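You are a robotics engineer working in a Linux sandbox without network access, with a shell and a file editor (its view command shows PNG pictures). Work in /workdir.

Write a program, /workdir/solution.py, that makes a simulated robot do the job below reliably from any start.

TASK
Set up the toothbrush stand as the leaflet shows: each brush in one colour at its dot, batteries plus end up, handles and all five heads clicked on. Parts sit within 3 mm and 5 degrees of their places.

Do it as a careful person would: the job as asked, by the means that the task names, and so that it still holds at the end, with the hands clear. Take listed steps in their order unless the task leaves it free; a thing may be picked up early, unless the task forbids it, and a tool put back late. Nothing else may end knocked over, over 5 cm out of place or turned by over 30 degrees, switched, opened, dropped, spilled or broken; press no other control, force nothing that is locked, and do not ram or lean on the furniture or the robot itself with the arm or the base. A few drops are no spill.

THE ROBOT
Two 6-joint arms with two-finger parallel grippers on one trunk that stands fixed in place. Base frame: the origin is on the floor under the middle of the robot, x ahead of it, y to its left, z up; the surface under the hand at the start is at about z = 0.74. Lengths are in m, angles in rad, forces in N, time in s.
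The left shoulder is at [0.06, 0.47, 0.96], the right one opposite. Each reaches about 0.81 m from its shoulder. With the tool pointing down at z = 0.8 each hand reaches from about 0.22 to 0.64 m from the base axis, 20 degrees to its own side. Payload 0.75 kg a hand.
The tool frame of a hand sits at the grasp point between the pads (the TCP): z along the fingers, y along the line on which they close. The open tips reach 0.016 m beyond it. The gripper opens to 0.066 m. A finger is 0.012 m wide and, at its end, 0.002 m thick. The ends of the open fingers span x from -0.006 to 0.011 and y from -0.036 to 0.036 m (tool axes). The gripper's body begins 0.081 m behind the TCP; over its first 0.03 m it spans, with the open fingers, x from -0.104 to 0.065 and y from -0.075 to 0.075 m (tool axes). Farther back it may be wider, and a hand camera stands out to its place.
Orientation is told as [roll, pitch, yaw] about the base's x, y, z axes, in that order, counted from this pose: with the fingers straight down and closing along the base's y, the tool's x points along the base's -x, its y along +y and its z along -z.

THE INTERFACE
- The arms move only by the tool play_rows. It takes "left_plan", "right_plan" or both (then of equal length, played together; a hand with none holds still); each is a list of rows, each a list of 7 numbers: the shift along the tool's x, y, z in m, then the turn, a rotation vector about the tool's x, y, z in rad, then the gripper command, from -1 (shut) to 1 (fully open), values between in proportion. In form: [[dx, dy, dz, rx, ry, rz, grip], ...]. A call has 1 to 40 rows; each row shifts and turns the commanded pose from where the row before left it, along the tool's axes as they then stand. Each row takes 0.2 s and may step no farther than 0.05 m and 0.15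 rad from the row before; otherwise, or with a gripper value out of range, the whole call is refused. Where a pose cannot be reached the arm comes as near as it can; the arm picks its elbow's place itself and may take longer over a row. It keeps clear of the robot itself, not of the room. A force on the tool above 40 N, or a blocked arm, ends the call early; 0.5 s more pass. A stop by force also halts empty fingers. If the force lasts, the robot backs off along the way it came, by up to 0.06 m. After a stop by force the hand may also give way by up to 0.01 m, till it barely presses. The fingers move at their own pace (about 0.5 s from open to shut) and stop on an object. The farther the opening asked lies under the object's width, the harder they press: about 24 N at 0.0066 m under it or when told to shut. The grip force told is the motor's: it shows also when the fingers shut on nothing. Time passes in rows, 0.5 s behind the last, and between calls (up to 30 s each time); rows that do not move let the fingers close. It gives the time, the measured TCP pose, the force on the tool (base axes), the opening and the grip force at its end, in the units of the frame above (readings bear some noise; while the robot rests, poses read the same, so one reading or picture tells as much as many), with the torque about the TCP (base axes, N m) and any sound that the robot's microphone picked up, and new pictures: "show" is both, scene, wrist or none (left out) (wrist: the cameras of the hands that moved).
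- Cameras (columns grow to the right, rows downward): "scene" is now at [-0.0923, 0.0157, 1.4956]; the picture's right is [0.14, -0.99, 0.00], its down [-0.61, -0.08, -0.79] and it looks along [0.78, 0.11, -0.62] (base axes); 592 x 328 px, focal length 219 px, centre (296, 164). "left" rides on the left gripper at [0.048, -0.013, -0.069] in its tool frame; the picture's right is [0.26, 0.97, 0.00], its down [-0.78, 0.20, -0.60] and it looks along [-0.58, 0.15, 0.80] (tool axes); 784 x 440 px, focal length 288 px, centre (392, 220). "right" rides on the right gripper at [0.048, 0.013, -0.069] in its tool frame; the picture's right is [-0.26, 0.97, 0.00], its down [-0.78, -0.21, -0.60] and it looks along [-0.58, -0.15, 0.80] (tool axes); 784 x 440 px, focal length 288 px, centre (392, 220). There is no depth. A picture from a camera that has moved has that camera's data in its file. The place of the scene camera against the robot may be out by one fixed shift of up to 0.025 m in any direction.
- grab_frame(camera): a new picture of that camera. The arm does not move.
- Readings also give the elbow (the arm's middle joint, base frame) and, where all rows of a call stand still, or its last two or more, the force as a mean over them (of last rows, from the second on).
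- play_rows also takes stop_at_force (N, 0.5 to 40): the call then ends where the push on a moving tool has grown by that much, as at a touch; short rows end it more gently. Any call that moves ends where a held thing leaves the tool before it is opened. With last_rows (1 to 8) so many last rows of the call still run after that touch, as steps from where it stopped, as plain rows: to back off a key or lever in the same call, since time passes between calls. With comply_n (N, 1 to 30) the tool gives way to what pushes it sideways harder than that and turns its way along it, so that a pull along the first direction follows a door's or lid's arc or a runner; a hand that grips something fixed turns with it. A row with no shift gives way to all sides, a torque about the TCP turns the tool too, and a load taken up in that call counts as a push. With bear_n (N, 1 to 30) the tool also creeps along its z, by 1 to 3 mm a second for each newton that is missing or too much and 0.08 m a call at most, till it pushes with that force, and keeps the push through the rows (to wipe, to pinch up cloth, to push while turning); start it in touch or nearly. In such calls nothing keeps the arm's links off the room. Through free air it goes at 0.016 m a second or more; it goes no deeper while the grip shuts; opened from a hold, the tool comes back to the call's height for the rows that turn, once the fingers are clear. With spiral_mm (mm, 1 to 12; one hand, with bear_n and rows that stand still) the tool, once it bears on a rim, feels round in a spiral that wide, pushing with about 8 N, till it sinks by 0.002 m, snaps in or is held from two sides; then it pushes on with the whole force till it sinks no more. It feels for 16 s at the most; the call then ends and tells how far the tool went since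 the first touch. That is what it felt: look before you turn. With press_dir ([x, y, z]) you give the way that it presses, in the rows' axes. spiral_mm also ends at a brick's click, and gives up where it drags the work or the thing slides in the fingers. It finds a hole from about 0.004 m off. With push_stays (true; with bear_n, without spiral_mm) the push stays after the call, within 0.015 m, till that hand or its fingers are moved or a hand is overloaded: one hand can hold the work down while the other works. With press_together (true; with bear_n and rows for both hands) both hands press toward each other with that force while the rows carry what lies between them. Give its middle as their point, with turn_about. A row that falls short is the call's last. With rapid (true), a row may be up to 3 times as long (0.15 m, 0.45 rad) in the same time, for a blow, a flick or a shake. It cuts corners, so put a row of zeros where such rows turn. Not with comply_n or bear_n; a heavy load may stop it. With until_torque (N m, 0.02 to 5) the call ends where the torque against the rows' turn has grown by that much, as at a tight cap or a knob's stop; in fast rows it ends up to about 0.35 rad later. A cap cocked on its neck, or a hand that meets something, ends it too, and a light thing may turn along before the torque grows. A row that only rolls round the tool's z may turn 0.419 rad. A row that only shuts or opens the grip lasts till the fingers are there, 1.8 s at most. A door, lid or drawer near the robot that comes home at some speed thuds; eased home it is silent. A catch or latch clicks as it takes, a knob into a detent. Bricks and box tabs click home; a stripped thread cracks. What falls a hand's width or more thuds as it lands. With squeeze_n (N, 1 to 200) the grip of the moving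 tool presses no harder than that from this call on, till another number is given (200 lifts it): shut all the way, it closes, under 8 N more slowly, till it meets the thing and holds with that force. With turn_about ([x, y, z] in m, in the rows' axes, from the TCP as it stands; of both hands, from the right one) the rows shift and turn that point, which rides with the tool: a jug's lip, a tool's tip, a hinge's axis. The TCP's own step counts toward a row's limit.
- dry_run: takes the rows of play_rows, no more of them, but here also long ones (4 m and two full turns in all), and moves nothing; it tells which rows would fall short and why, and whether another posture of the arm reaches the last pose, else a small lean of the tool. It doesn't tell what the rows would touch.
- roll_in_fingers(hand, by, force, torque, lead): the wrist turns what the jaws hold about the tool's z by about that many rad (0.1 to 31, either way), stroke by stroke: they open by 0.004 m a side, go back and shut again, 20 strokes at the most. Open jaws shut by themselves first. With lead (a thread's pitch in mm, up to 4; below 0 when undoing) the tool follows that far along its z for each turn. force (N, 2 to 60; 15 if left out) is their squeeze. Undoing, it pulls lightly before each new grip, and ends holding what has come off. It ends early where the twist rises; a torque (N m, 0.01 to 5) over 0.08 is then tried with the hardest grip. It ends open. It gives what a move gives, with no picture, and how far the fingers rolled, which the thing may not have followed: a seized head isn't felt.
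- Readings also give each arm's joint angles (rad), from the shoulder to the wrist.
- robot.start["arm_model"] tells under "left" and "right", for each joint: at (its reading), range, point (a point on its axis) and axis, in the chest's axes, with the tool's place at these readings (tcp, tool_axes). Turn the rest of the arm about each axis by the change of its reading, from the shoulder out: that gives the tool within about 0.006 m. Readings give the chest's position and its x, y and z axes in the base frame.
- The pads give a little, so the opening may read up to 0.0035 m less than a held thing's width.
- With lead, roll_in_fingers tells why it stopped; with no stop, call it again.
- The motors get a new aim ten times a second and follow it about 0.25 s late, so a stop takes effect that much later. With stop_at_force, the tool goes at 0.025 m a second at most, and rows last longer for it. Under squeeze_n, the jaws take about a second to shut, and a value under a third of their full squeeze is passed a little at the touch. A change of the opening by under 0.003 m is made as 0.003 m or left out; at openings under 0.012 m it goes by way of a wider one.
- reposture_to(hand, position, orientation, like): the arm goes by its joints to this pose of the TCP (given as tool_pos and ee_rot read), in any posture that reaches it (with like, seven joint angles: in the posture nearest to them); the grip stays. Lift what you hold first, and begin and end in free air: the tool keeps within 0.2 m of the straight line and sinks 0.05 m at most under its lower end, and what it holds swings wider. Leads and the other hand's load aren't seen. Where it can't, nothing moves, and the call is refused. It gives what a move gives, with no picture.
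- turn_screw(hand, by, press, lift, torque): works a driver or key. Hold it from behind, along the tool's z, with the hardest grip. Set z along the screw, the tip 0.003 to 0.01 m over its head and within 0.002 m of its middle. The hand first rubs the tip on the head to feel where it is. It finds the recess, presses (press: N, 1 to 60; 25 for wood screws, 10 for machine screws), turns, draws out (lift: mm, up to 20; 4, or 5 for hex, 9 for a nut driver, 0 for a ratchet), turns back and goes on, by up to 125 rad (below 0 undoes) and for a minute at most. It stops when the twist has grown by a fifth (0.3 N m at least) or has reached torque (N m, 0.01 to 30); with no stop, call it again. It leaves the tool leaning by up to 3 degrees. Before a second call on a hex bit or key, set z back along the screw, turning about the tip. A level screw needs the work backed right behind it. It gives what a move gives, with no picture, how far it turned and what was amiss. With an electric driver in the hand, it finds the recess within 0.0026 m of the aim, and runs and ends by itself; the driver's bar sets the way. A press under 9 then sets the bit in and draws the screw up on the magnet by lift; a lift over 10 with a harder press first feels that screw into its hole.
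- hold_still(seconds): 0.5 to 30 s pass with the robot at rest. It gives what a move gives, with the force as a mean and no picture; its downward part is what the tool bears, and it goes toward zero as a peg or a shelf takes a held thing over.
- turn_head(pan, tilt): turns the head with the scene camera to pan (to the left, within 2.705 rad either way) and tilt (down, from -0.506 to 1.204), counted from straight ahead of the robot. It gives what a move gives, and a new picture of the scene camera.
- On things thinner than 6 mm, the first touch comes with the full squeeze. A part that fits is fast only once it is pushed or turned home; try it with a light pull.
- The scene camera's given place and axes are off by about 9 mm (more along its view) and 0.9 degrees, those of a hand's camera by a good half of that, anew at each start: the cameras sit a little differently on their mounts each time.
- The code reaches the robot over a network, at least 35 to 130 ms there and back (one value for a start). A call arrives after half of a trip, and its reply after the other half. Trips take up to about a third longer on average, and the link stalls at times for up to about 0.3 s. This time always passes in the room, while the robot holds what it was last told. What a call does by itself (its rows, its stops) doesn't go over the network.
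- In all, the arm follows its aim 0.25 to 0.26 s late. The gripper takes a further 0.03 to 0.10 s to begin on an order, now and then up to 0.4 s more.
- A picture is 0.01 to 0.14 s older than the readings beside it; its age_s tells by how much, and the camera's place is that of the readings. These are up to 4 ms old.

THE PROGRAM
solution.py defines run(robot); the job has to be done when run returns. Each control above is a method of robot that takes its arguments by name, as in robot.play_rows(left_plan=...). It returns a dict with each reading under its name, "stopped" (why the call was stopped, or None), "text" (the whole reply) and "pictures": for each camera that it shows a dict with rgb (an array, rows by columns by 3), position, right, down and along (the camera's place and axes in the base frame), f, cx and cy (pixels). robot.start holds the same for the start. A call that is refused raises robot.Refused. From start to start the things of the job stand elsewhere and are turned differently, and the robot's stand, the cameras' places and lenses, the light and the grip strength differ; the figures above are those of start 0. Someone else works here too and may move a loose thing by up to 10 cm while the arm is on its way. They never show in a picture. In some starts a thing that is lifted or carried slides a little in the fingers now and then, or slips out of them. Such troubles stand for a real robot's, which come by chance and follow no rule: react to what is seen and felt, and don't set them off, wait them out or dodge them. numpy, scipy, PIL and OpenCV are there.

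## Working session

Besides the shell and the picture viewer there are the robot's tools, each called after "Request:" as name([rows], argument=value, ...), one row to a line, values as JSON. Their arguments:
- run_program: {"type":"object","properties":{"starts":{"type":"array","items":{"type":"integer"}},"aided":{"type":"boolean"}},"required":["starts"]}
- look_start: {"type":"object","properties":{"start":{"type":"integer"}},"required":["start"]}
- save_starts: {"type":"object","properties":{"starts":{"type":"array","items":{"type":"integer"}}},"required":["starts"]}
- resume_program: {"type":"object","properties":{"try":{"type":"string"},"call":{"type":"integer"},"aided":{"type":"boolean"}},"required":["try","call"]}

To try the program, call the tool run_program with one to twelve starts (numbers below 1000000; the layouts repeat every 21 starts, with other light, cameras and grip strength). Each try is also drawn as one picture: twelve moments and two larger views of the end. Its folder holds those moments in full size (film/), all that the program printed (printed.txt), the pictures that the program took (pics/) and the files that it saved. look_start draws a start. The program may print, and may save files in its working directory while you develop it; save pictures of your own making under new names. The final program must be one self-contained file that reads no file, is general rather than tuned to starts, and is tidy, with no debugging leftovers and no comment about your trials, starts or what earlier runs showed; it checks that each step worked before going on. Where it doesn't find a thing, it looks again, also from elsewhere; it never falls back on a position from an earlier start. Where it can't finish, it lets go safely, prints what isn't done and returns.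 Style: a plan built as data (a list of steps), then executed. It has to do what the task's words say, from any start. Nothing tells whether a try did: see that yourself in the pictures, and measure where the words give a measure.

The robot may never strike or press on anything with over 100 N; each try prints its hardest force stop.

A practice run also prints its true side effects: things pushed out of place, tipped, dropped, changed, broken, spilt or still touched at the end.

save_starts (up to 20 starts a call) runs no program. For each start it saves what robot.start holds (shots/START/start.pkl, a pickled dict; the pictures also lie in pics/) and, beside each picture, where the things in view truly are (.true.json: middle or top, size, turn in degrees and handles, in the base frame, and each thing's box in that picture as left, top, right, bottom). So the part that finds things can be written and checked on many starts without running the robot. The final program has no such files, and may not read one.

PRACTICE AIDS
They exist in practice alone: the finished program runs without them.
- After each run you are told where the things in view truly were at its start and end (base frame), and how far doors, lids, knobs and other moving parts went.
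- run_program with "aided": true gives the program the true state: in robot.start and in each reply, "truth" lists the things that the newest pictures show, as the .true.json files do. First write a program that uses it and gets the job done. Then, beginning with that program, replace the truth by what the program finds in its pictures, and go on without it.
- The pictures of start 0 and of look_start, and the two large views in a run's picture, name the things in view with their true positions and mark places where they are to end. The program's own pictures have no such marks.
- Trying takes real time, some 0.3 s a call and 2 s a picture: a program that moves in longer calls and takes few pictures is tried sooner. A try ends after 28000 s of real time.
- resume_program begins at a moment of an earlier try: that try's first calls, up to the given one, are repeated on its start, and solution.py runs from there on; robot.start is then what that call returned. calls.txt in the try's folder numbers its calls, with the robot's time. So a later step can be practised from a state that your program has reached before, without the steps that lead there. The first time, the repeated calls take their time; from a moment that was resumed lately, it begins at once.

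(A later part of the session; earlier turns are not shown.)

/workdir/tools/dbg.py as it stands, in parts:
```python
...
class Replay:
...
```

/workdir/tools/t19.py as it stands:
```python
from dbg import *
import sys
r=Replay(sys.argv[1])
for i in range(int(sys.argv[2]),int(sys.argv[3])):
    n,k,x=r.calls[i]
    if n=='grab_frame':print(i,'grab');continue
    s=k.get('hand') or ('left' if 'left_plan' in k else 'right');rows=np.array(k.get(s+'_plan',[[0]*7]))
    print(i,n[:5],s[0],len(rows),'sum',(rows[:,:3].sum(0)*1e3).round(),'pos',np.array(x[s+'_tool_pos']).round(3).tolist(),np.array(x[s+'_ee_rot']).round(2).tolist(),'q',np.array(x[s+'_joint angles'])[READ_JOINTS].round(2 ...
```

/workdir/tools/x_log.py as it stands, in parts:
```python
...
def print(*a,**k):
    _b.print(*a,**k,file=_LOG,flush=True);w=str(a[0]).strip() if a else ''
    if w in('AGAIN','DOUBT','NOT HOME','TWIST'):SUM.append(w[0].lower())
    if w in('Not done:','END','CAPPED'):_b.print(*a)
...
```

```bash
cd /workdir; sed -n 724,790p runs/030_start62/trace.txt | cut -c1-230; cat tools/t32.py tools/t33.py tools/t35.py; cd tools; python t19.py 030_start62 955 982 | cut -c1-200
```

```text
STEP head hood head [('right', 0.4, 16, 13)] call 902 t1662 cpu175
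  [906]board peg board m0.83/0.91 n258 [-2.  -0.  -0.3] [-0.6  0.4 -0.4]
  [906]pre head m0.80/0.82 n108 [-0.3 -0.6  1.5] [-0.1  0.2 -0. ]
  [910]pre head m0.76/0.76 n190 [0.2 0.1 0.1] [-0.5  0.3 -0. ]
 at [-0.63 -0.09 -0.35]
 grip [ 0.2  0.4 -0.1  3.1  1.4 -2.4] 13.1 27.6
 lift [-0.4, 0.1, -3.8] [-2.11 -0.49 -3.96]
  [914]held head m0.82/0.82 n156 [ 0.5  0.2 -0.4] [-1.2  0.6  0.4]
  [917]held head m0.75/0.75 n155 [ 0.  -0.  -0.1] [ 0.1 -0.3 -0. ]
  [917]stand stand m0.98/0.98 n93 [-0.7  0.5 -0.1] [0.1 0.  0.1]
 miss [ -1.     1.1  -29.58] [-0.1  0.3 -0. ]
 spotter [ 96.88 190.64 108.96] 0.99
  [920]held head m0.72/0.72 n151 [-0.   0.  -0.1] [ 0.  -0.2 -0. ]
  [920]stand stand m0.97/0.96 n95 [0.7 1.2 1.9] [0.2 0.  0.1]
  [921]stand stand m0.70/0.83 n149 [ 1.5 -0.2  0. ] [0.1 0.  0. ]
  [921]side head m0.69/0.69 n57 [ 0.1  0.6 -0.6] [-0.  -0.2 -0. ]
  [921]slip head m0.65/0.65 n206 [ 0.2 -0.1 -0.6] [-0.3  0.4  0.1]
   edges [(np.float64(0.59), 148), (np.float64(0.92), 57), (np.float64(0.87), 151), (np.float64(0.83), 55)]
SLIPPED
 miss [  0.35   1.59 -27.43] [ 0.2  0.  -0.1]
  [926]held head m0.73/0.73 n153 [ 0.1 -0.1 -0.3] [ 0.2 -0.3 -0. ]
  [926]stand stand m0.98/0.98 n92 [-0.4  0.6 -0.2] [0.1 0.  0. ]
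  [927]stand stand m0.67/0.80 n147 [ 1.  -0.4  1.7] [ 0.  0. -0.]
  [927]side head m0.78/0.78 n55 [-0.1  0.4 -0.3] [-0.2 -0.5 -0. ]
  [927]slip head m0.66/0.67 n209 [ 0.1 -0.2 -0.8] [-0.5  0.   0.4]
   edges [(np.float64(0.39), 148), (np.float64(0.98), 56), (np.float64(0.88), 153), (np.float64(0.76), 55)]
SLIPPED
 miss [ -1.77  -0.61 -23.2 ] [-0.3  0.3  0.2]
  [932]held head m0.72/0.72 n149 [ 0.  -0.2 -0. ] [ 0.2  0.1 -0.1]
  [932]stand stand m0.98/0.98 n87 [-0.5  0.4 -0.4] [0.1 0.  0.1]
  [933]stand stand m0.68/0.81 n148 [ 0.8 -0.5  2.8] [-0.   0.  -0.1]
  [933]side head m0.76/0.76 n57 [-0.2  0.3 -0.1] [-0.2 -0.5 -0. ]
  [933]slip head m0.64/0.64 n206 [ 0.  -0.1 -0.6] [-0.6  0.1  0.4]
   edges [(np.float64(0.41), 147), (np.float64(0.93), 57), (np.float64(0.87), 149), (np.float64(0.76), 57)]
SLIPPED
 miss [ -0.89   1.14 -20.9 ] [0.2 0.2 0.4]
  [937]held head m0.75/0.75 n149 [-0.1 -0.2  0. ] [ 0.1  0.1 -0. ]
  [937]stand stand m0.97/0.97 n87 [-0.4  0.8 -0.2] [0.1 0.  0.1]
  [938]stand stand m0.70/0.83 n149 [ 0.8 -0.7  3.4] [-0.  -0.  -0.1]
  [938]side head m0.73/0.73 n55 [-0.2  0.2 -0. ] [-0.2 -0.5  0. ]
  [938]slip head m0.68/0.68 n206 [-0.  -0.1 -0.4] [-0.5 -0.   0.4]
   edges [(np.float64(0.45), 147), (np.float64(0.92), 55), (np.float64(0.9), 150), (np.float64(0.83), 57)]
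SLIPPED
 miss [ -0.06   0.18 -20.66] [ 0.1 -0.1  0.2]
   16:17.2(2) [0.2 0.1]   12:16.0(10) [0.6 0.9]   12:15.9(11) [0.6 1. ]
  [942]held head m0.76/0.77 n150 [ 1.  -0.1 -0.4] [-0.   4.  -0.1]
  [942]stand stand m0.97/0.97 n84 [-0.2  0.8 -0.4] [0.1 0.  0. ]
  [943]stand stand m0.67/0.81 n148 [ 1.  -0.6  3.5] [-0.  -0.  -0.1]
  [943]side head m0.67/0.67 n54 [-0.2  0.3 -0.2] [-0.2 -0.5  0. ]
  [943]slip head m0.68/0.68 n205 [-0.  -0.1 -1.2] [-0.6 -0.2  0.2]
   edges [(np.float64(0.32), 145), (np.float64(0.84), 54), (np.float64(0.85), 153), (np.float64(0.75), 52)]
SLIPPED
 miss [ -0.05   0.06 -16.37] [ 3.3 -1.4 -0.1]
 ENTRY head [-0.1  0.1] -0.2
   0N:14.2(-0) [0.9 1.5] -0.0    0N:13.5(4) [0.9 1.6] 0.0    2N:12.3(11) [0.9 1.3] -0.0    2N:12.1(12) [1.  1.5] -0.1    4N:11.8(11) [0.9 1.5] -0.0    6N:11.8(13) [0.9 1.5] 0.0    8N:11.4(17) [1.  1.6] 0.0    12N:11.4(21) [0.9 1.6
  [958]held head m0.26/0.27 n103 [ 0.9  0.6 -2. ] [ 0.7 -1.3 -0.2]
  [958]slip head m0.40/0.41 n124 [-3.7  0.3 -5.6] [-1.   2.   0.3]
   edges [(np.float64(0.49), 98), (np.float64(0.61), 126)]
  [958]stand stand m0.98/0.98 n60 [-0.7  1.  -0. ] [ 0.  -0.   0.1]
  [959]stand stand m0.70/0.84 n139 [ 0.6 -0.8  4.1] [-0.1 -0.  -0.2]
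  [959]side head m0.48/0.48 n42 [-0.5 -0.9  1.2] [ 0.1 -0.1  0. ]
  [959]slip head m0.66/0.66 n179 [-6.6 -0.8 -4. ] [-0.1  0.5  0. ]
   edges [(np.float64(0.48), 113), (np.float64(0.64), 42), (np.float64(0.88), 134), (np.float64(0.77), 45)]
SLIPPED
 miss [0.87 2.83 0.36] [0.3 0.4 0.5]
TROUBLE Trouble('the head has slid too far in the fingers') 960
TROUBLE Stopped('the right hand was stopped: stopped in row 4 (right hand): the arm was blocked; the commanded pose is now the measured one') 967
from dbg import *
import sys
ims=[]
for a in sys.argv[1:]:
    run,js=a.split(':');js=[int(j) for j in js.split(',')]
    r,N=noted(run,js)
    for j in js:
        ims.append(label(draw(N[j][0],refit(*N[j]),box=(152,0,632,440),size=(400,400)),f'{run[-2:]} {j}'))
sheet(ims)
from dbg import *
import sys
ims=[]
for a in sys.argv[1:]:
    run,js=a.split(':');js=[int(j) for j in js.split(',')]
    r,N=noted(run,js)
    for j in js:
        v,L=N[j];t=[t for g,t in L if g in('held','side')][0]
        f=fit(t,[v],doubt(1e-3,1e-3),3,[],credit=.3);g=fit(t,[v],doubt(1e-3,1e-3),3,[],credit=1)
        ims.append(label(draw(v,f,pad=25,size=(400,520)),f'{run[-2:]} {j} {f.match:.2f} {g.match:.2f}'))
sheet(ims)
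from dbg import *
import sys
ims=[]
for a in sys.argv[1:]:
    run,js=a.split(':');js=[int(j) for j in js.split(',')]
    r,N=noted(run,js)
    for j in js:
        v,L=N[j];t=[t for g,t in L if g in('held','side')][0]
        u=v.pixels(t.pose[:3,3]).astype(int)
        h=70 if t.kind=="ring" else 110;box=(max(u[0]-60,0),max(u[1]-h,0),min(u[0]+60,784),min(u[1]+h,440))
        ims.append(label(draw(v,refit(v,[l for l in L if l[0]!='slip']),box=box,size=(400,700)),f'{run[-2:]} {j}'))
sheet(ims)
955 play_ r 4 sum [6. 2. 6.] pos [0.404, -0.052, 0.802] [-0.05, -0.38, 1.15] q [0.86, 0.64, 1.57, 0.11, 0.56, -0.36] F [-0.0, -0.0, 31.0] 13  
956 play_ r 4 sum [7. 2. 6.] pos [0.402, -0.058, 0.782] [-0.04, -0.35, 1.15] q [0.86, 0.67, 1.57, 0.11, 0.56, -0.37] F [10.0, 12.0, 18.0] 13 snap 
957 play_ r 6 sum [-41.  -9. -31.] pos [0.402, -0.058, 0.782] [-0.04, -0.35, 1.14] q [0.86, 0.67, 1.57, 0.1, 0.56, -0.35] F [0.0, -0.0, -2.0] 13  
958 grab
959 grab
960 play_ l 3 sum [-6.  0. -6.] pos [0.469, 0.05, 0.864] [-0.04, -0.79, -2.06] q [0.56, 0.94, 0.9, 0.81, 1.36, -1.72] F [2.0, -2.0, -1.0] 66  
961 play_ l 8 sum [ -4.   2. -48.] pos [0.483, 0.075, 0.893] [-0.04, -0.79, -2.06] q [0.5, 0.91, 0.88, 0.8, 1.45, -1.71] F [2.0, -1.0, -3.0] 66  
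962 play_ l 23 sum [ 407.   93. -302.] pos [0.322, 0.553, 1.045] [0.04, 0.0, 0.28] q [-0.28, -0.27, 1.91, -0.04, 1.5, 0.01] F [4.0, 0.0, 1.0] 66  
963 repos l 1 sum [0. 0. 0.] pos [0.324, 0.555, 1.039] [0.05, 0.02, 0.28] q [-0.28, -0.25, 1.92, -0.05, 1.5, 0.01] F [-1.0, 0.0, 1.0] 66  
964 play_ r 3 sum [ 0. -0. -0.] pos [0.402, -0.058, 0.783] [-0.04, -0.35, 1.14] q [0.86, 0.67, 1.57, 0.1, 0.56, -0.35] F [-0.0, -1.0, -4.0] 13  
965 play_ r 8 sum [-20.  -4. -45.] pos [0.391, -0.064, 0.783] [-0.02, -0.27, 1.14] q [0.87, 0.67, 1.56, 0.08, 0.64, -0.32] F [7.0, 10.0, -22.0] 13  
966 play_ r 17 sum [161. -41.   8.] pos [0.383, -0.071, 0.783] [-0.01, -0.21, 1.14] q [0.87, 0.67, 1.54, 0.07, 0.73, -0.32] F [0.0, 1.0, -10.0] 13  stopped in row 4 (right hand): the arm was blocked; 
967 play_ r 4 sum [ -9.  -2. -10.] pos [0.382, -0.071, 0.783] [-0.0, -0.2, 1.14] q [0.87, 0.67, 1.54, 0.07, 0.73, -0.32] F [-1.0, -1.0, -11.0] 13  
968 play_ r 8 sum [-14.  -2. -47.] pos [0.374, -0.076, 0.789] [0.01, -0.14, 1.14] q [0.88, 0.67, 1.52, 0.07, 0.83, -0.3] F [8.0, 11.0, -24.0] 13  
969 play_ r 20 sum [ 268. -441. -242.] pos [0.371, -0.08, 0.788] [0.02, -0.11, 1.14] q [0.88, 0.67, 1.51, 0.06, 0.87, -0.3] F [0.0, 2.0, -9.0] 13  stopped in row 3 (right hand): the arm was blocked; t
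970 play_ r 4 sum [ -7.  -1. -11.] pos [0.371, -0.08, 0.788] [0.02, -0.11, 1.14] q [0.88, 0.67, 1.51, 0.06, 0.87, -0.3] F [-2.0, -0.0, -12.0] 13  
971 play_ r 8 sum [ -9.  -1. -48.] pos [0.363, -0.084, 0.794] [0.04, -0.05, 1.14] q [0.89, 0.67, 1.48, 0.06, 0.95, -0.29] F [9.0, 13.0, -24.0] 14  
972 play_ r 20 sum [ 269. -436. -223.] pos [0.361, -0.088, 0.795] [0.04, -0.02, 1.14] q [0.89, 0.67, 1.48, 0.05, 0.99, -0.28] F [-0.0, -0.0, -10.0] 14  stopped in row 3 (right hand): the arm was block
973 play_ r 4 sum [ -6.  -1. -11.] pos [0.362, -0.089, 0.794] [0.04, -0.02, 1.14] q [0.88, 0.67, 1.48, 0.05, 0.98, -0.29] F [2.0, 2.0, -12.0] 14  
974 play_ r 8 sum [ -4.   0. -49.] pos [0.355, -0.093, 0.802] [0.06, 0.04, 1.14] q [0.89, 0.67, 1.45, 0.05, 1.07, -0.28] F [8.0, 13.0, -24.0] 14  
975 play_ r 20 sum [ 269. -431. -205.] pos [0.353, -0.097, 0.803] [0.06, 0.07, 1.14] q [0.89, 0.67, 1.44, 0.04, 1.11, -0.27] F [-1.0, -1.0, -10.0] 14  stopped in row 3 (right hand): the arm was blocke
976 play_ r 4 sum [ -5.  -1. -11.] pos [0.353, -0.097, 0.803] [0.06, 0.07, 1.14] q [0.89, 0.67, 1.44, 0.04, 1.11, -0.27] F [-3.0, -3.0, -12.0] 14  
977 play_ r 8 sum [ -0.   1. -49.] pos [0.347, -0.1, 0.813] [0.07, 0.12, 1.14] q [0.89, 0.67, 1.41, 0.04, 1.19, -0.26] F [9.0, 12.0, -22.0] 14  
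978 play_ r 19 sum [ 268. -426. -187.] pos [0.346, -0.105, 0.817] [0.08, 0.15, 1.14] q [0.89, 0.67, 1.4, 0.04, 1.24, -0.26] F [-1.0, -2.0, -8.0] 14  stopped in row 4 (right hand): the arm was blocked;
979 play_ r 4 sum [ -4.  -0. -11.] pos [0.347, -0.105, 0.816] [0.07, 0.15, 1.14] q [0.89, 0.67, 1.4, 0.04, 1.23, -0.26] F [0.0, -2.0, -11.0] 14  
980 play_ r 8 sum [  4.   2. -48.] pos [0.341, -0.107, 0.828] [0.09, 0.2, 1.14] q [0.9, 0.67, 1.37, 0.04, 1.32, -0.25] F [9.0, 12.0, -24.0] 14  
981 play_ r 18 sum [ 264. -422. -163.] pos [0.34, -0.111, 0.837] [0.09, 0.24, 1.14] q [0.9, 0.67, 1.34, 0.03, 1.39, -0.24] F [-2.0, -4.0, -7.0] 14  stopped in row 4 (right hand): the arm was blocked; 
```

```bash
cd /workdir; for s in 62 70 80; do echo == $s; n=$(grep -n "ring has slid" runs/030_start$s/trace.txt | head -1 | cut -d: -f1); sed -n $((n-26)),$((n+14))p runs/030_start$s/trace.txt | grep -v "stand stand" | cut -c1-250; done
```

```text
== 62
   26:22.7(0) [-1.3 -0.9]   21:23.6(2) [0.3 1. ]   16:16.4(1) [0.  0.2]   11:13.6(2) [0.5 0.4]   11:11.4(1) [ 0.6 -0. ]  [542]held blue ring m1.00/1.00 n35 [-0.5 -0.3  1.2] [ 0.3  0.9 -0.2]
  [542]base blue handle m0.63/0.68 n176 [ 1.2  1.1 -0.4] [ 0.9 -0.3  0. ]
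  [543]base blue handle m0.57/0.44 n65 [-0.1  0.2 -1.1] [-0.2 -0.4 -0. ]
  [543]side blue ring m0.86/0.86 n15 [-0.7 -0.9  0.7] [ 0.3 -0.2 -0. ]
 miss [ -0.52   0.12 -11.65] [ 1.3 -0.   0. ]
   7:1.5(-0) [-0.1 -1. ]   3:1.3(2) [-0.1 -0.9]   2:1.3(3) [ 0.  -0.8]
  [547]held blue ring m0.96/0.96 n36 [ 0.1 -0.   0.8] [ 0.1 -3.4 -0.1]
  [547]base blue handle m0.66/0.70 n186 [0.8 0.4 0.2] [0.3 0.3 0. ]
  [548]base blue handle m0.57/0.47 n55 [-0.1 -0.3 -0.8] [-0.  -0.3  0. ]
  [548]side blue ring m0.73/0.73 n18 [ 0.   0.1 -0.1] [-0.7  0.3  0. ]
 miss [0.26 0.6  0.19] [-2.7  2.   0. ]
 ENTRY ring [0.3 0.6] -7.2
   4N:-0.4(6) [ 0.5 -0.4] -0.0 
  [551]held blue ring m0.94/0.94 n36 [-0.5 -0.1  0.1] [-0.3  2.9  0.3]
  [551]base blue handle m0.67/0.71 n193 [1.  0.3 0.2] [0.4 0.4 0. ]
  [552]base blue handle m0.56/0.47 n55 [ 0.1  0.1 -1. ] [-0.1  0.  -0. ]
  [552]side blue ring m0.84/0.84 n18 [-0.5 -0.7  0.5] [-0.9 -0.   0.1]
  [552]slip blue ring m0.88/0.88 n56 [ 0.7 -0.1 -0.2] [ 0.   0.7 -0. ]
   edges [(np.float64(0.58), 35), (np.float64(0.86), 19), (np.float64(0.86), 36), (np.float64(0.87), 20)]
 miss [ 0.33  0.76 -0.45] [ 3.8 -1.1 -0.1]
TROUBLE Trouble('the blue ring has slid too far in the fingers') 553
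  [560]held blue ring m1.00/1.00 n41 [-0.5 -0.2  1. ] [-0.1 -0.4  0.1]
   6:6.5(2) [0.6 0.3]   4:4.4(2) [0.8 0.3]   2:2.0(3) [0.7 0.4]   -0:-0.1(2) [0.9 0.2]   -2:-0.2(9) [1.2 0.2]   -4:-0.4(14) [1.2 0.1]   -6:-0.4(17) [1.3 0.1]
STEP ring blue blue ring [('right', 7.0, 15, 22), ('left', 4.8, 15, 22)] call 575 t1074 cpu124
  [577]pre blue ring m1.00/1.00 n48 [-0.5 -2.  -0.9] [ 0.3 -0.1  0. ]
  [581]pre blue ring m0.91/0.91 n58 [ 0.1 -0.  -0.3] [ 0.2 -0.   0. ]
 at [ 0.43 -0.14  0.54]
 grip [-2.  -0.7 -0.2 -3.4  5.8 -1.3] 20.5 27.0
 lift [1.0, -0.2, -3.9] [-3.19 -1.74 -0.77]
  [585]held blue ring m0.98/0.98 n36 [-0.3 -0.3  0.3] [-0.2 -1.2 -0.1]
  [587]held blue ring m0.78/0.78 n45 [-0.3  0.1 -0. ] [-0.3 -2.4 -0.2]
   6:4.3(1) [-1.6 -0.3]   4:2.5(2) [-1.8 -1. ]   2:0.3(1) [-1.8 -1.1]   0:-0.2(6) [-1.9 -1.2]   -2:-0.2(8) [-1.8 -1. ]   -4:-0.2(11) [-1.8 -0.9]   -6:-0.4(12) [-1.7  0.1]
STEP ring blue blue ring [('left', 5.0, 15, 22)] call 600 t1122 cpu125
  [605]pre blue ring m1.00/1.00 n50 [ 1.4 -3.1 -0.9] [ 0.1 -0.3  0.1]
  [609]pre blue ring m0.78/0.78 n60 [ 0.3  0.  -0.1] [ 0.1 -0.2  0. ]
== 70
  [584]pre blue ring m0.90/0.90 n60 [-0.2  0.1  0.1] [-0.   0.2 -0. ]
 at [-1.25 -1.32 -2.04]
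  [586]pre blue ring m0.87/0.87 n60 [ 0.  -0.3 -0. ] [0.  0.1 0. ]
 at [-0.72 -0.56 -2.36]
 grip [ 0.3 -0.   0.2 -0.  -0.9 -0.2] 20.1 33.4
 lift [1.4, -0.2, -3.5] [0.48 0.3  2.11]
  [590]held blue ring m0.95/0.95 n46 [-0.2 -0.2  0.1] [-0.3  0.3  0.3]
  [594]held blue ring m0.98/0.98 n37 [-0.1 -0.   0.1] [ 0.2 -0.5 -0.2]
  [594]base blue handle m0.49/0.38 n95 [-0.1 -0.4 -0.2] [ 0.2 -0.1  0. ]
 miss [ -0.93  -0.85 -38.9 ] [-0.2  0.2  0. ]
 spotter [  0.16 178.2   90.8 ] 1.0
  [597]held blue ring m0.98/0.98 n37 [ 0.  0. -0.] [-0.  0.  0.]
  [597]base blue handle m0.49/0.38 n100 [ 0.1 -0.7 -0.1] [ 0.2 -0.3  0. ]
  [598]base blue handle m0.73/0.77 n103 [ 0.3 -2.1  0.1] [ 0.1  0.1 -0. ]
  [598]side blue ring m0.89/0.89 n10 [-1.7 -1.2  1.3] [ 0.1  0.1 -0. ]
 miss [  1.28   0.52 -37.87] [-0.3 -0.2 -0. ]
  [600]held blue ring m0.98/0.98 n37 [-1.  -0.4  2.1] [ 0.1  0.  -0.1]
  [600]base blue handle m0.49/0.38 n103 [ 0.  -0.4 -0.1] [ 0.3 -0.2 -0. ]
  [601]base blue handle m0.72/0.74 n103 [ 0.1 -2.6 -0.1] [ 0.   0.1 -0. ]
  [601]side blue ring m0.98/0.98 n10 [-2.3 -1.7  1.7] [-0.   0.1 -0. ]
 miss [ -0.01  -0.11 -34.58] [0.1 0.2 0. ]
TROUBLE Trouble('the blue ring has slid too far in the fingers') 602
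TROUBLE OutOfReach('the right hand was sent out of its reach') 609
  [614]held blue ring m0.92/0.92 n42 [-1.2 -0.5  2.5] [-0.1  0.8  0.1]
   6:6.3(2) [0.9 0.3]   4:3.5(3) [0.8 0.5]   2:2.9(10) [1.  0.2]   0:2.8(21) [1.1 0.2]   -2:2.7(33) [1.3 0.1]
STEP ring blue blue ring [('right', 1.9, 32, 22)] call 627 t1269 cpu120
  [629]pre blue ring m1.00/1.00 n48 [-0.8 -2.1 -4. ] [ 0.1 -0.   0. ]
  [631]pre blue ring m0.98/0.98 n48 [-0.1  0.1 -0.1] [ 0.1 -0.   0. ]
  [635]pre blue ring m0.95/0.95 n58 [-0.1  0.4 -0.1] [ 0.2 -0.2  0. ]
 at [-0.3  -1.02  1.71]
  [637]pre blue ring m0.93/0.93 n58 [-0.1  0.2 -0.1] [ 0.3 -0.1  0. ]
 at [-0.48 -0.84  1.98]
 grip [-0.3 -0.3 -0.  -0.7 -0.2 -6.6] 20.3 33.2
 lift [2.8, 1.5, -3.1] [-2.22  2.09 -0.16]
  [641]held blue ring m0.97/0.97 n43 [-0.3 -0.1  0.4] [-0.  -0.4 -0. ]
  [645]held blue ring m0.98/0.98 n41 [-0.  -0.1  0.3] [-0.1 -0.   0.1]
== 80
  [660]base pink ring m0.95/0.95 n43 [-0.2  0.9 -0.9] [-0.1  0.   0. ]
 sits pink ring 0.95 0.95 [-0.22  0.91 -0.92]
  [665]base pink handle m0.82/0.81 n164 [-0.9  2.8 -0.7] [ 0.4 -0.   0.3]
 SKEW pink handle 0.3 0.82
MARK 11 666
STEP ring green green ring [('right', 0.3, 24, 22)] call 666 t1288 cpu131
  [669]board peg board m0.72/0.77 n534 [-0.2  0.  -0.2] [ 0.2  0.4 -0. ]
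  [669]pre green ring m0.79/0.79 n47 [ 0.8 -0.6 -1. ] [ 0.1  0.1 -0. ]
  [673]pre green ring m0.77/0.77 n58 [ 0.3 -0.4 -0.1] [0.1 0.1 0. ]
 at [ 0.    0.14 -0.22]
 grip [ 0.9  1.1 -0.3  1.2 -1.6 -0.1] 20.4 26.6
 lift [4.3, 3.1, -3.8] [ 0.89  0.2  -0.73]
  [677]held green ring m0.83/0.83 n45 [-0.1 -0.2 -0.1] [-0.1  0.4  0.1]
  [680]held green ring m1.00/1.00 n38 [-0.3 -0.   0.4] [-0.1 -1.1  0.1]
  [680]base green handle m0.55/0.52 n150 [-0.5  0.9 -0.2] [ 0.3 -0.2 -0. ]
 miss [ -2.27   0.49 -38.59] [-0.4  0.2 -0. ]
 spotter [-157.65  111.65   51.76] 0.99
  [683]held green ring m0.99/0.99 n38 [-0. -0.  0.] [-0.  -0.1  0. ]
  [683]base green handle m0.60/0.59 n159 [-0.7  0.9 -0.2] [ 0.4 -0.3 -0. ]
  [684]base green handle m0.65/0.47 n72 [ 0.4  1.  -0.6] [-0.4  0.3 -0. ]
  [684]side green ring m0.83/0.83 n9 [-0.7 -1.3  1.2] [-0.3  0.1 -0. ]
 miss [ -1.05   1.77 -37.86] [-0.1 -0.1 -0. ]
TROUBLE Trouble('the green ring has slid too far in the fingers') 685
  [692]held green ring m0.86/0.86 n46 [-0.4 -0.3  1. ] [ 0.5  0.5 -0.3]
   6:4.9(1) [-0.9 -0. ]   4:2.7(1) [-1.4 -0.9]   2:2.4(2) [-1.2 -0.8]   0:-0.1(4) [-1.6 -0.8]   -2:-0.2(8) [-1.6 -0.8]   -4:-0.2(13) [-1.5 -0.8]   -6:-0.2(16) [-1.5 -0.8]
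STEP ring green green ring [('right', 2.8, 16, 22)] call 706 t1376 cpu135
  [708]pre green ring m0.98/0.98 n46 [-0.   1.8 -1.3] [0.  0.1 0. ]
  [712]pre green ring m0.95/0.95 n58 [ 0.1 -0.1  0. ] [-0.1  0.   0. ]
 at [-0.1   0.39  0.46]
 grip [-0.1 -0.1 -0.   1.4 -0.3 -2.1] 20.4 27.5
 lift [4.3, 3.6, -2.9] [-1.95  0.49 -1.1 ]
  [716]held green ring m0.95/0.95 n45 [-0.3 -0.2  0.9] [-0.2  0.6  0.1]
  [719]held green ring m0.97/0.97 n39 [-0.  -0.1 -0.2] [ 0.1 -1.1 -0. ]
  [719]base green handle m0.56/0.66 n148 [-0.   0.1  0.1] [ 0.1 -0.4 -0. ]
 miss [  0.71  -0.82 -37.29] [-0.4  0.2 -0. ]
 spotter [-32.53 190.43  51.76] 1.0
```

```bash
cd /workdir; cat src/30_arm.py; cd tools; python - <<'E'
from dbg import *
r=Replay('030_start65');print(r.calls[30][2]['text'][:600])
r=Replay('030_start70');print([c[2]['text'][:500] for c in r.calls[603:610] if 'reach' in c[2]['text']])
E
python t19.py 030_start70 602 612 | cut -c1-170
```

```text
# -------------------------------------------------------------- kinematics

UPPER_ARM = np.array([0.05955, 0, 0.3])
FOREARM = 0.3
HAND_LENGTH = 0.1998
POINTING_DOWN = np.diag([-1.0, 1.0, -1.0])
JOINT_RANGE = np.array([[-2.1, -1.78, 0.37, -2.3, 0.12, -3.03], [2.1, 1.215, 2.98, 2.3, 2.18, 3.03]])
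TRUNK_FRONT, TRUNK_TOP = 0.24, 0.95
JOINT_RESERVE = np.array([0.08, -0.02, 0.08, 0.08, 0.08, 0.08])


def tool_pose(position, azimuth, tilt):
    """The tool with level jaws, leaning by tilt so that it points out along azimuth."""
    return frame(position, turn(Z * azimuth) @ turn(Y * -tilt) @ POINTING_DOWN)


class Arm:
    """Joints: waist, shoulder, elbow, forearm roll, wrist pitch, wrist roll."""

    def __init__(self, side):
        self.sign = 1 if side == "left" else -1
        self.shoulder = np.array([0.06, 0.47 * self.sign, 0.96])
        self.sense = np.array([-1, 1, 1, -1, 1, -1]) if side == "left" else np.ones(6)
        self.offsets = np.zeros(6)

    def chain(self, joints):
        """The tool's pose, and a point and the axis of each joint."""
        rotation, point, points, axes = np.eye(3), self.shoulder, [], []
        links = (0 * Z, UPPER_ARM, FOREARM * Z, 0 * Z, 0 * Z, HAND_LENGTH * Z)
        for angle, axis, link in zip(joints, (Z, Y, Y, Z, Y, Z), links):
            points.append(point)
            axes.append(rotation @ axis)
            rotation = rotation @ turn(axis * angle)
            point = point + rotation @ link
        return frame(point, rotation), np.array(points), np.array(axes)

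    def tool(self, joints):
        return self.chain(joints)[0]

    def jacobian(self, joints):
        tool, points, axes = self.chain(joints)
        return np.vstack([np.cross(axes, tool[:3, 3] - points).T, axes.T])

    def joints(self, tools):
        """Elbow-up joint angles for one tool pose or many."""
        wrist = tools[..., :3, 3] - HAND_LENGTH * tools[..., :3, 2] - self.shoulder
        upper, lean = length(UPPER_ARM), np.arctan2(UPPER_ARM[0], UPPER_ARM[2])
        bend = np.arccos(np.clip((length(wrist) ** 2 - upper ** 2 - FOREARM ** 2)
                                 / (2 * upper * FOREARM), -1, 1))
        waist = np.arctan2(wrist[..., 1], wrist[..., 0])
        shoulder = (np.arctan2(length(wrist[..., :2]), wrist[..., 2]) - lean
                    - np.arctan2(FOREARM * np.sin(bend), upper + FOREARM * np.cos(bend)))
        elbow = bend + lean
        forearm = Rotation.from_euler("ZY", np.stack([waist, shoulder + elbow], -1))
        rest = np.swapaxes(forearm.as_matrix(), -1, -2) @ tools[..., :3, :3]
        return np.stack([waist, shoulder, elbow,
                         np.arctan2(rest[..., 1, 2], rest[..., 0, 2]),
                         np.arccos(np.clip(rest[..., 2, 2], -1, 1)),
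                         np.arctan2(rest[..., 2, 1], -rest[..., 2, 0])], -1)

    def within(self, joints, reserve=0):
        """The nearest joint angles that the arm can take."""
        low, high = JOINT_RANGE + self.offsets
        return np.clip(joints, low + reserve, high - reserve)

    def leeway(self, tools):
        """How far these poses are from the joints' limits (rad) and from the trunk (dm)."""
        joints, (low, high) = self.joints(tools) - self.offsets, JOINT_RANGE
        palm = tools[..., :3, 3] - 0.08 * tools[..., :3, 2]
        trunk = 10 * np.maximum(palm[..., 0] - TRUNK_FRONT, palm[..., 2] - TRUNK_TOP)
        return np.minimum((np.minimum(joints - low, high - joints) - JOINT_RESERVE).min(-1), trunk)


# Finger sections in the tool frame, mm: z, lowest and highest x, and how far
# its inner and outer face lie beyond half the opening.
FINGER = np.array([(15.7, -1.3, 8.8, 0, 1.8), (8, -4, 10.3, 0.7, 5.2), (0, -6.8, 11.9, 1.5, 8.7),
                   (-9, -10, 13.7, 2.3, 12.6), (-18, -13.1, 15.5, 3.2, 16.5),
                   (-32, -20, 19, 4.5, 22), (-44, -25, 26, 6, 25), (-56, -30, 32, 8, 27),
                   (-72, -22, 22, 9, 27)]) * MM
# Balls that fill the gripper's body, mm: xs, ys, zs, radius.
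BODY = [((-16, 0, 16), np.linspace(-64, 64, 11), (-91,), 13),
        ((36, 52), (-16, 0, 16), (-84,), 14),
        ((-24, 0), (-16, 16), (-120,), 20),
        ((-50, -75), (-12, 12), (-128,), 16),
        ((-100,), (-12, 12), (-118,), 18),
        ((0,), (0,), (-155, -185, -210), 32)]
FULL_OPEN = 0.066


def finger_points(opening, side):
    """Corners of one finger's sections in the tool frame."""
    return np.array([(x, side * (opening / 2 + y), z) for z, *spans in FINGER
                     for x in spans[:2] for y in spans[2:]])


def fingertips(opening):
    """The straight-edged ends of both fingers as a shape in the tool frame."""
    ends, lofts = FINGER[[4, 0]] / MM, []
    for side in (-1, 1):
        lofts.append(Loft(
            [(z, ((high - low) / 2, (outer - inner) / 2, 0.1), "finger")
             for z, low, high, inner, outer in ends],
            centres=[((low + high) / 2, side * (opening / MM + inner + outer) / 2)
                     for z, low, high, inner, outer in ends]))
        lofts[-1].colours[0] = None
    return Shape(*lofts)


def gripper_balls(opening, spacing=0.015):
    """Rows of (x, y, z, radius) that stand for the gripper."""
    sections = [section for upper, lower in zip(FINGER, FINGER[1:]) for section in
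                np.linspace(upper, lower, 1 + int((upper[0] - lower[0]) / spacing), endpoint=False)]
    balls = [(x, side * (opening / 2 + y), z, 0)
             for z, low, high, inner, outer in [*sections, FINGER[-1]]
             for x in np.linspace(low, high, 2 + int((high - low) / spacing))
             for y in np.linspace(inner, outer, 2 + int((outer - inner) / 0.014))
             for side in (-1, 1)]
    balls += [np.array([*centre, radius]) * MM for *spans, radius in BODY
              for centre in itertools.product(*spans)]
    return np.array(balls)

t: 48.5
left_tool_pos: [0.1875, 0.4015, 0.9082]
left_ee_rot: [0.037, -0.614, -1.595]
left_wrist_force: [3.1, 0.1, -0.1]
left_wrist_torque: [0.1, -0.14, 0.09]
left_opening: 0.066
left_finger_force: 0.1
left_joint angles: [-0.361, -0.578, 0.0, 2.761, 0.616, 1.244, -2.234]
left_elbow: [-0.0469, 0.4299, 1.244]
left hand out of reach, approached as far as the arm can: row 2 (row 2: the arm would meet the robot's body; short by 0.019 m and 0.052 rad)
right_tool_pos: [0.3289, -0.5496, 1.0352]
right_ee_rot: [0.0, 0.014, -0.298]
right_wrist_force: [1.1, -0.1, 0.7]
right_wrist_torque: [0.01, 0.01, 0.04]
['t: 1228.3\nleft_tool_pos: [0.3344, 0.5422, 1.038]\nleft_ee_rot: [-0.084, -0.014, 0.349]\nleft_wrist_force: [-0.8, -0.4, -0.3]\nleft_wrist_torque: [-0.05, -0.12, -0.01]\nleft_opening: 0.0657\nleft_finger_force: 0.1\nleft_joint angles: [-0.316, -0.257, 0.0, 1.922, 0.084, 1.461, 0.024]\nleft_elbow: [0.0421, 0.464, 1.2648]\nright_tool_pos: [0.2603, 0.0662, 0.7998]\nright_ee_rot: [0.024, -0.574, -0.321]\nright_wrist_force: [-0.1, 1.1, 1.8]\nright_wrist_torque: [-0.14, 0.06, -0.05]\nright_opening: 0.0201\nright_fin']
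602 play_ l 4 sum [-3. -4. -3.] pos [0.483, 0.162, 0.968] [-0.04, -0.9, -1.45] q [0.35, 0.38, 1.62, 1.02, 0.99, -1.65] F [4.0, -0.0, -0.0] 66  
603 play_ l 8 sum [ -6.  -0. -43.] pos [0.481, 0.192, 0.995] [-0.04, -0.9, -1.44] q [0.29, 0.31, 1.63, 0.99, 1.07, -1.63] F [4.0, -2.0, -2.0] 66  
604 play_ l 19 sum [ 247.  151. -227.] pos [0.334, 0.54, 1.044] [-0.09, -0.04, 0.35] q [-0.31, -0.28, 1.92, 0.09, 1.46, 0.03] F [4.0, 1.0, 1.0] 66  
605 repos l 1 sum [0. 0. 0.] pos [0.335, 0.542, 1.038] [-0.08, -0.02, 0.35] q [-0.32, -0.26, 1.92, 0.09, 1.46, 0.02] F [-0.0, -0.0, -0.0] 66  
606 play_ r 3 sum [-7. -2. -9.] pos [0.462, 0.07, 0.92] [-0.04, -0.58, 0.87] q [0.96, 0.86, 0.79, -0.12, 0.92, 0.14] F [-4.0, -6.0, -2.0] 20  
607 play_ r 8 sum [-20.  -1. -28.] pos [0.462, 0.071, 0.957] [-0.04, -0.58, 0.86] q [0.96, 0.86, 0.68, -0.1, 1.04, 0.13] F [-2.0, -2.0, 0.0] 20  
608 play_ r 20 sum [252.  58.  75.] pos [0.26, 0.066, 0.8] [0.02, -0.57, -0.32] q [1.4, 1.04, 0.85, -0.58, 1.36, 1.87] F [-0.0, 1.0, 2.0] 20  
609 play_ r 4 sum [ -7.   6. -12.] pos [0.261, 0.067, 0.8] [0.04, -0.58, -0.33] q [1.4, 1.04, 0.85, -0.59, 1.36, 1.88] F [0.0, 6.0, -1.0] 20  
610 play_ r 8 sum [-26.   3. -42.] pos [0.261, 0.067, 0.841] [0.04, -0.58, -0.33] q [1.4, 0.98, 0.83, -0.58, 1.43, 1.83] F [-0.0, 1.0, -2.0] 20  
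611 play_ r 26 sum [-295. -570.   43.] pos [0.332, -0.555, 1.044] [-0.02, -0.04, -0.29] q [-0.29, -0.27, 1.92, -0.02, 1.45, 0.01] F [4.0, -0.0, 2.0] 20  
```

```bash
cd /workdir; n=$(grep -n "MARK 17" runs/030_start80/trace.txt | head -1 | cut -d: -f1); sed -n $n,$((n+75))p runs/030_start80/trace.txt | grep -v "stand stand" | cut -c1-250
```

```text
MARK 17 1036
STEP hood hood hood [('right', 4.5, 48, 56), ('left', 0.9, 48, 40)] call 1036 t2013 cpu191
  [1040]pre hood m0.84/0.84 n103 [-0.8  0.3 -0.2] [-0.   0.1  0.4]
  [1044]pre hood m0.71/0.71 n127 [-0.2  0.1 -0.2] [-0.1  0.1  0.3]
 at [-0.4   0.66  0.32]
 grip [-0.   0.4 -0.  -0.7 -2.6  4.5] 44.4 13.3
 lift [1.1, 0.4, -3.5] [-0.94 -0.17 -5.23]
  [1048]held hood m0.49/0.49 n115 [ 0.4  0.4 -0.1] [-0.3 -0.6 -0.3]
  [1050]held hood m0.37/0.37 n108 [ 0.2  0.6 -0.5] [-0.2 -0.  -0.7]
   6:3.6(-0) [-0.4 -1. ]   4:3.3(1) [-0.6 -0.7]   2:0.6(1) [-1.  -1.1]   0:-0.8(2) [-1.2 -1.3]   -2:-1.1(4) [-1.1 -0.9]   -4:-1.5(5) [-0.7 -0. ]   -6:-1.7(5) [-0.8  2.3]   -8:-1.7(8) [-0.8  2.3]
STEP hood hood hood [('left', 0.9, 48, 40)] call 1063 t2064 cpu191
  [1068]pre hood m0.86/0.86 n86 [1.  5.8 1.3] [ 0.5  0.4 12. ]
  [1070]pre hood m0.79/0.79 n89 [ 0.1 -0.7 -0.5] [-0.1  0.2  0.7]
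  [1074]pre hood m0.65/0.65 n108 [-0.5 -0.4 -0. ] [-0.2  0.1 -1.1]
 at [-0.09  0.05  0.71]
 grip [ 1.8 -1.7  0.4 -7.5 -7.7  5.3] 39.2 13.3
 lift [2.4, -0.8, -2.3] [ 0.43 -1.83  3.27]
  [1078]held hood m0.64/0.64 n90 [ 1.  -0.9 -0.5] [-0.  -0.  -0.3]
  [1082]held hood m0.63/0.63 n93 [-0.4 -0.1  0.8] [ 0.2 -0.3  0.1]
 miss [  2.17   0.3  -82.94] [ 0.4 -0.4  0.2]
  [1086]held hood m0.68/0.68 n92 [-0.   0.1  0.1] [-0.1 -0.1  0. ]
 miss [ -0.37  -1.78 -75.08] [-0.2 -0.4 -0. ]
  [1088]held hood m0.65/0.65 n92 [-0.1 -0.  -0.1] [-0.   0.1 -0.1]
 miss [  0.7   1.9 -76.5] [0.4 0.1 0.1]
  [1093]held hood m0.67/0.67 n92 [ 0. -0.  0.] [ 0.  -0.1 -0. ]
 miss [  0.39   0.29 -75.67] [0.1 0.2 0. ]
   59:59.4(2) [ 0.9 -0.3]   42:41.8(2) [-0.8  0.5]   26:26.3(2) [1.  0.5]   9:7.2(1) [0.1 0.9]  [1098]held hood m0.81/0.81 n92 [ 0.2 -0.1 -0.4] [0.  0.4 0.1]
 miss [-0.84 -3.71 -7.72] [-0.5 -0.4 -0.1]
   6:6.3(3) [ 0.4 -1.6]   2:6.1(5) [ 1. -2.]   0:6.0(6) [ 1.1 -1.9]
  [1102]held hood m0.76/0.76 n90 [3.3 0.7 1.5] [-0.1  1.8  1. ]
 miss [-2.01  1.66 -2.7 ] [-1.3  0.6  0.2]
 ENTRY hood [-2.   1.7] -2.2
AGAIN
  [1105]held hood m0.72/0.72 n89 [ 0.1 -0.1 -0.2] [ 0.1  0.5 -0.2]
 miss [  3.24   2.31 -71.67] [-2.4 -0.3  0.5]
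 spotter [-135.45 -180.13  182.5 ] 0.92
  [1108]held hood m0.74/0.74 n89 [ 0.  -0.1 -0.1] [ 0.   0.1 -0. ]
  [1109]side hood m0.87/0.87 n68 [-0.6  1.6  1.7] [ 0.5  0.7 -0.2]
  [1109]slip hood m0.63/0.63 n165 [ 2.7 -0.4  1.9] [-0.6  1.2 -0.6]
   edges [(np.float64(0.26), 97), (np.float64(0.89), 68), (np.float64(0.91), 96), (np.float64(0.57), 69)]
 miss [  3.96   0.62 -73.42] [-3.  -1.1  0.7]
  [1114]held hood m0.54/0.54 n91 [-0.1  0.4  3.4] [-0.6 -1.5  0.5]
  [1115]side hood m0.84/0.84 n70 [-1.8  3.4  3. ] [ 1.2  1.2 -0.4]
  [1115]slip hood m0.60/0.60 n163 [ 1.  -0.3  0. ] [-2.1  1.1 -2. ]
   edges [(np.float64(0.32), 88), (np.float64(0.9), 70), (np.float64(0.69), 94), (np.float64(0.87), 70)]
SLIPPED
 miss [  1.15  -1.41 -76.73] [-0.8 -0.7 -2.7]
  [1117]held hood m0.59/0.59 n93 [-1.1  0.3  1.3] [1.  0.3 0.6]
  [1118]side hood m0.88/0.88 n71 [-0.6  1.6  1.6] [-0.6 -0.4 -0.7]
  [1118]slip hood m0.63/0.63 n165 [ 0.  -2.7  0.8] [6.  0.8 4.7]
   edges [(np.float64(0.34), 93), (np.float64(0.91), 71), (np.float64(0.76), 96), (np.float64(0.74), 69)]
SLIPPED
 miss [  2.58   1.37 -73.9 ] [-0.5 -0.3  9.4]
  [1120]held hood m0.57/0.57 n96 [ 0.2 -0.7  0.2] [ 0.6 -0.2 -0.3]
  [1121]side hood m0.62/0.62 n73 [ 0.2 -0.   0.2] [-1.  -0.2 -0.2]
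 miss [  0.47   0.68 -78.02] [ 1.7 -0.3  0.2]
  [1126]held hood m0.62/0.62 n103 [-2.   2.   2.1] [-1.4  2.3 -0.9]
  [1127]side hood m0.69/0.69 n72 [-1.8  2.7  1.2] [-1.8 -1.1  1.6]
  [1127]slip hood m0.52/0.52 n170 [ 0.6 -1.1  0.2] [1.8 0.8 2.1]
```

```bash
cd /workdir/tools; sed -i 's/refit(\*N\[j\])/refit(N[j][0],[l for l in N[j][1] if l[0]!="slip"])/' t32.py; python t32.py 030_start80:1093,1098,1102,1108,1109,1114,1115,1121; cd ..; n=$(grep -n "MARK 17" runs/030_start80/trace.txt | head -1 | cut -d: -f1); m=$(grep -n "MARK 18" runs/030_start80/trace.txt | head -1 | cut -d: -f1); sed -n $n,${m}p runs/030_start80/trace.txt | grep "ENTRY\|AGAIN\|STEP\|TROUBLE\|sits\|N:" | cut -c1-250; grep "\[109[38]\]stand\|\[110[289]\]stand" runs/030_start80/trace.txt
```

```text
STEP hood hood hood [('right', 4.5, 48, 56), ('left', 0.9, 48, 40)] call 1036 t2013 cpu191
STEP hood hood hood [('left', 0.9, 48, 40)] call 1063 t2064 cpu191
 ENTRY hood [-2.   1.7] -2.2
AGAIN
 ENTRY hood [0.2 0.4] -0.2
   0N:5.3(-3) [ 1.  -0.7] -0.2    2N:4.7(-0) [ 0.4 -0. ] -0.3    4N:4.9(1) [0.3 0.8] -0.1 AGAIN
 ENTRY hood [ 0.2 -0.7] -0.0
   0N:4.7(4) [ 1.1 -1.3] 0.2    2N:4.9(8) [ 1.3 -0.4] 0.4    4N:4.8(9) [ 1.4 -0.4] 0.7 AGAIN
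 ENTRY hood [-3.6  0.1] 0.6
AGAIN
 ENTRY hood [-1.4  1.7] -0.3
AGAIN
 ENTRY hood [-1.4  1.6] -0.4
AGAIN
 ENTRY hood [-4.4  0.5] -0.2
AGAIN
 ENTRY hood [-1.7  2.1] 0.2
AGAIN
TROUBLE Trouble('the hood did not go in') 1289
STEP hood hood hood [('left', 0.9, 48, 40)] call 1308 t2629 cpu244
 ENTRY hood [-0.4 -1.6] -4.3
   4N:-0.3(11) [0.8 1. ] 0.3 
 sits hood 0.83 0.83 [0.39 0.16 0.09]
  [1093]stand stand m0.00/0.00 n0 [0. 0. 0.] [ 0. -0.  0.]
  [1098]stand stand m1.00/1.00 n46 [-1.5 -2.2 -0.4] [-0.  0. -0.]
  [1102]stand stand m1.00/1.00 n46 [-1.4 -1.9 -0.5] [ 0. -0. -0.]
  [1108]stand stand m0.00/0.00 n0 [0. 0. 0.] [-0.  0. -0.]
  [1109]stand stand m0.84/0.89 n141 [ 0.4 -0.1 -0.1] [-0.   0.1 -0. ]
```

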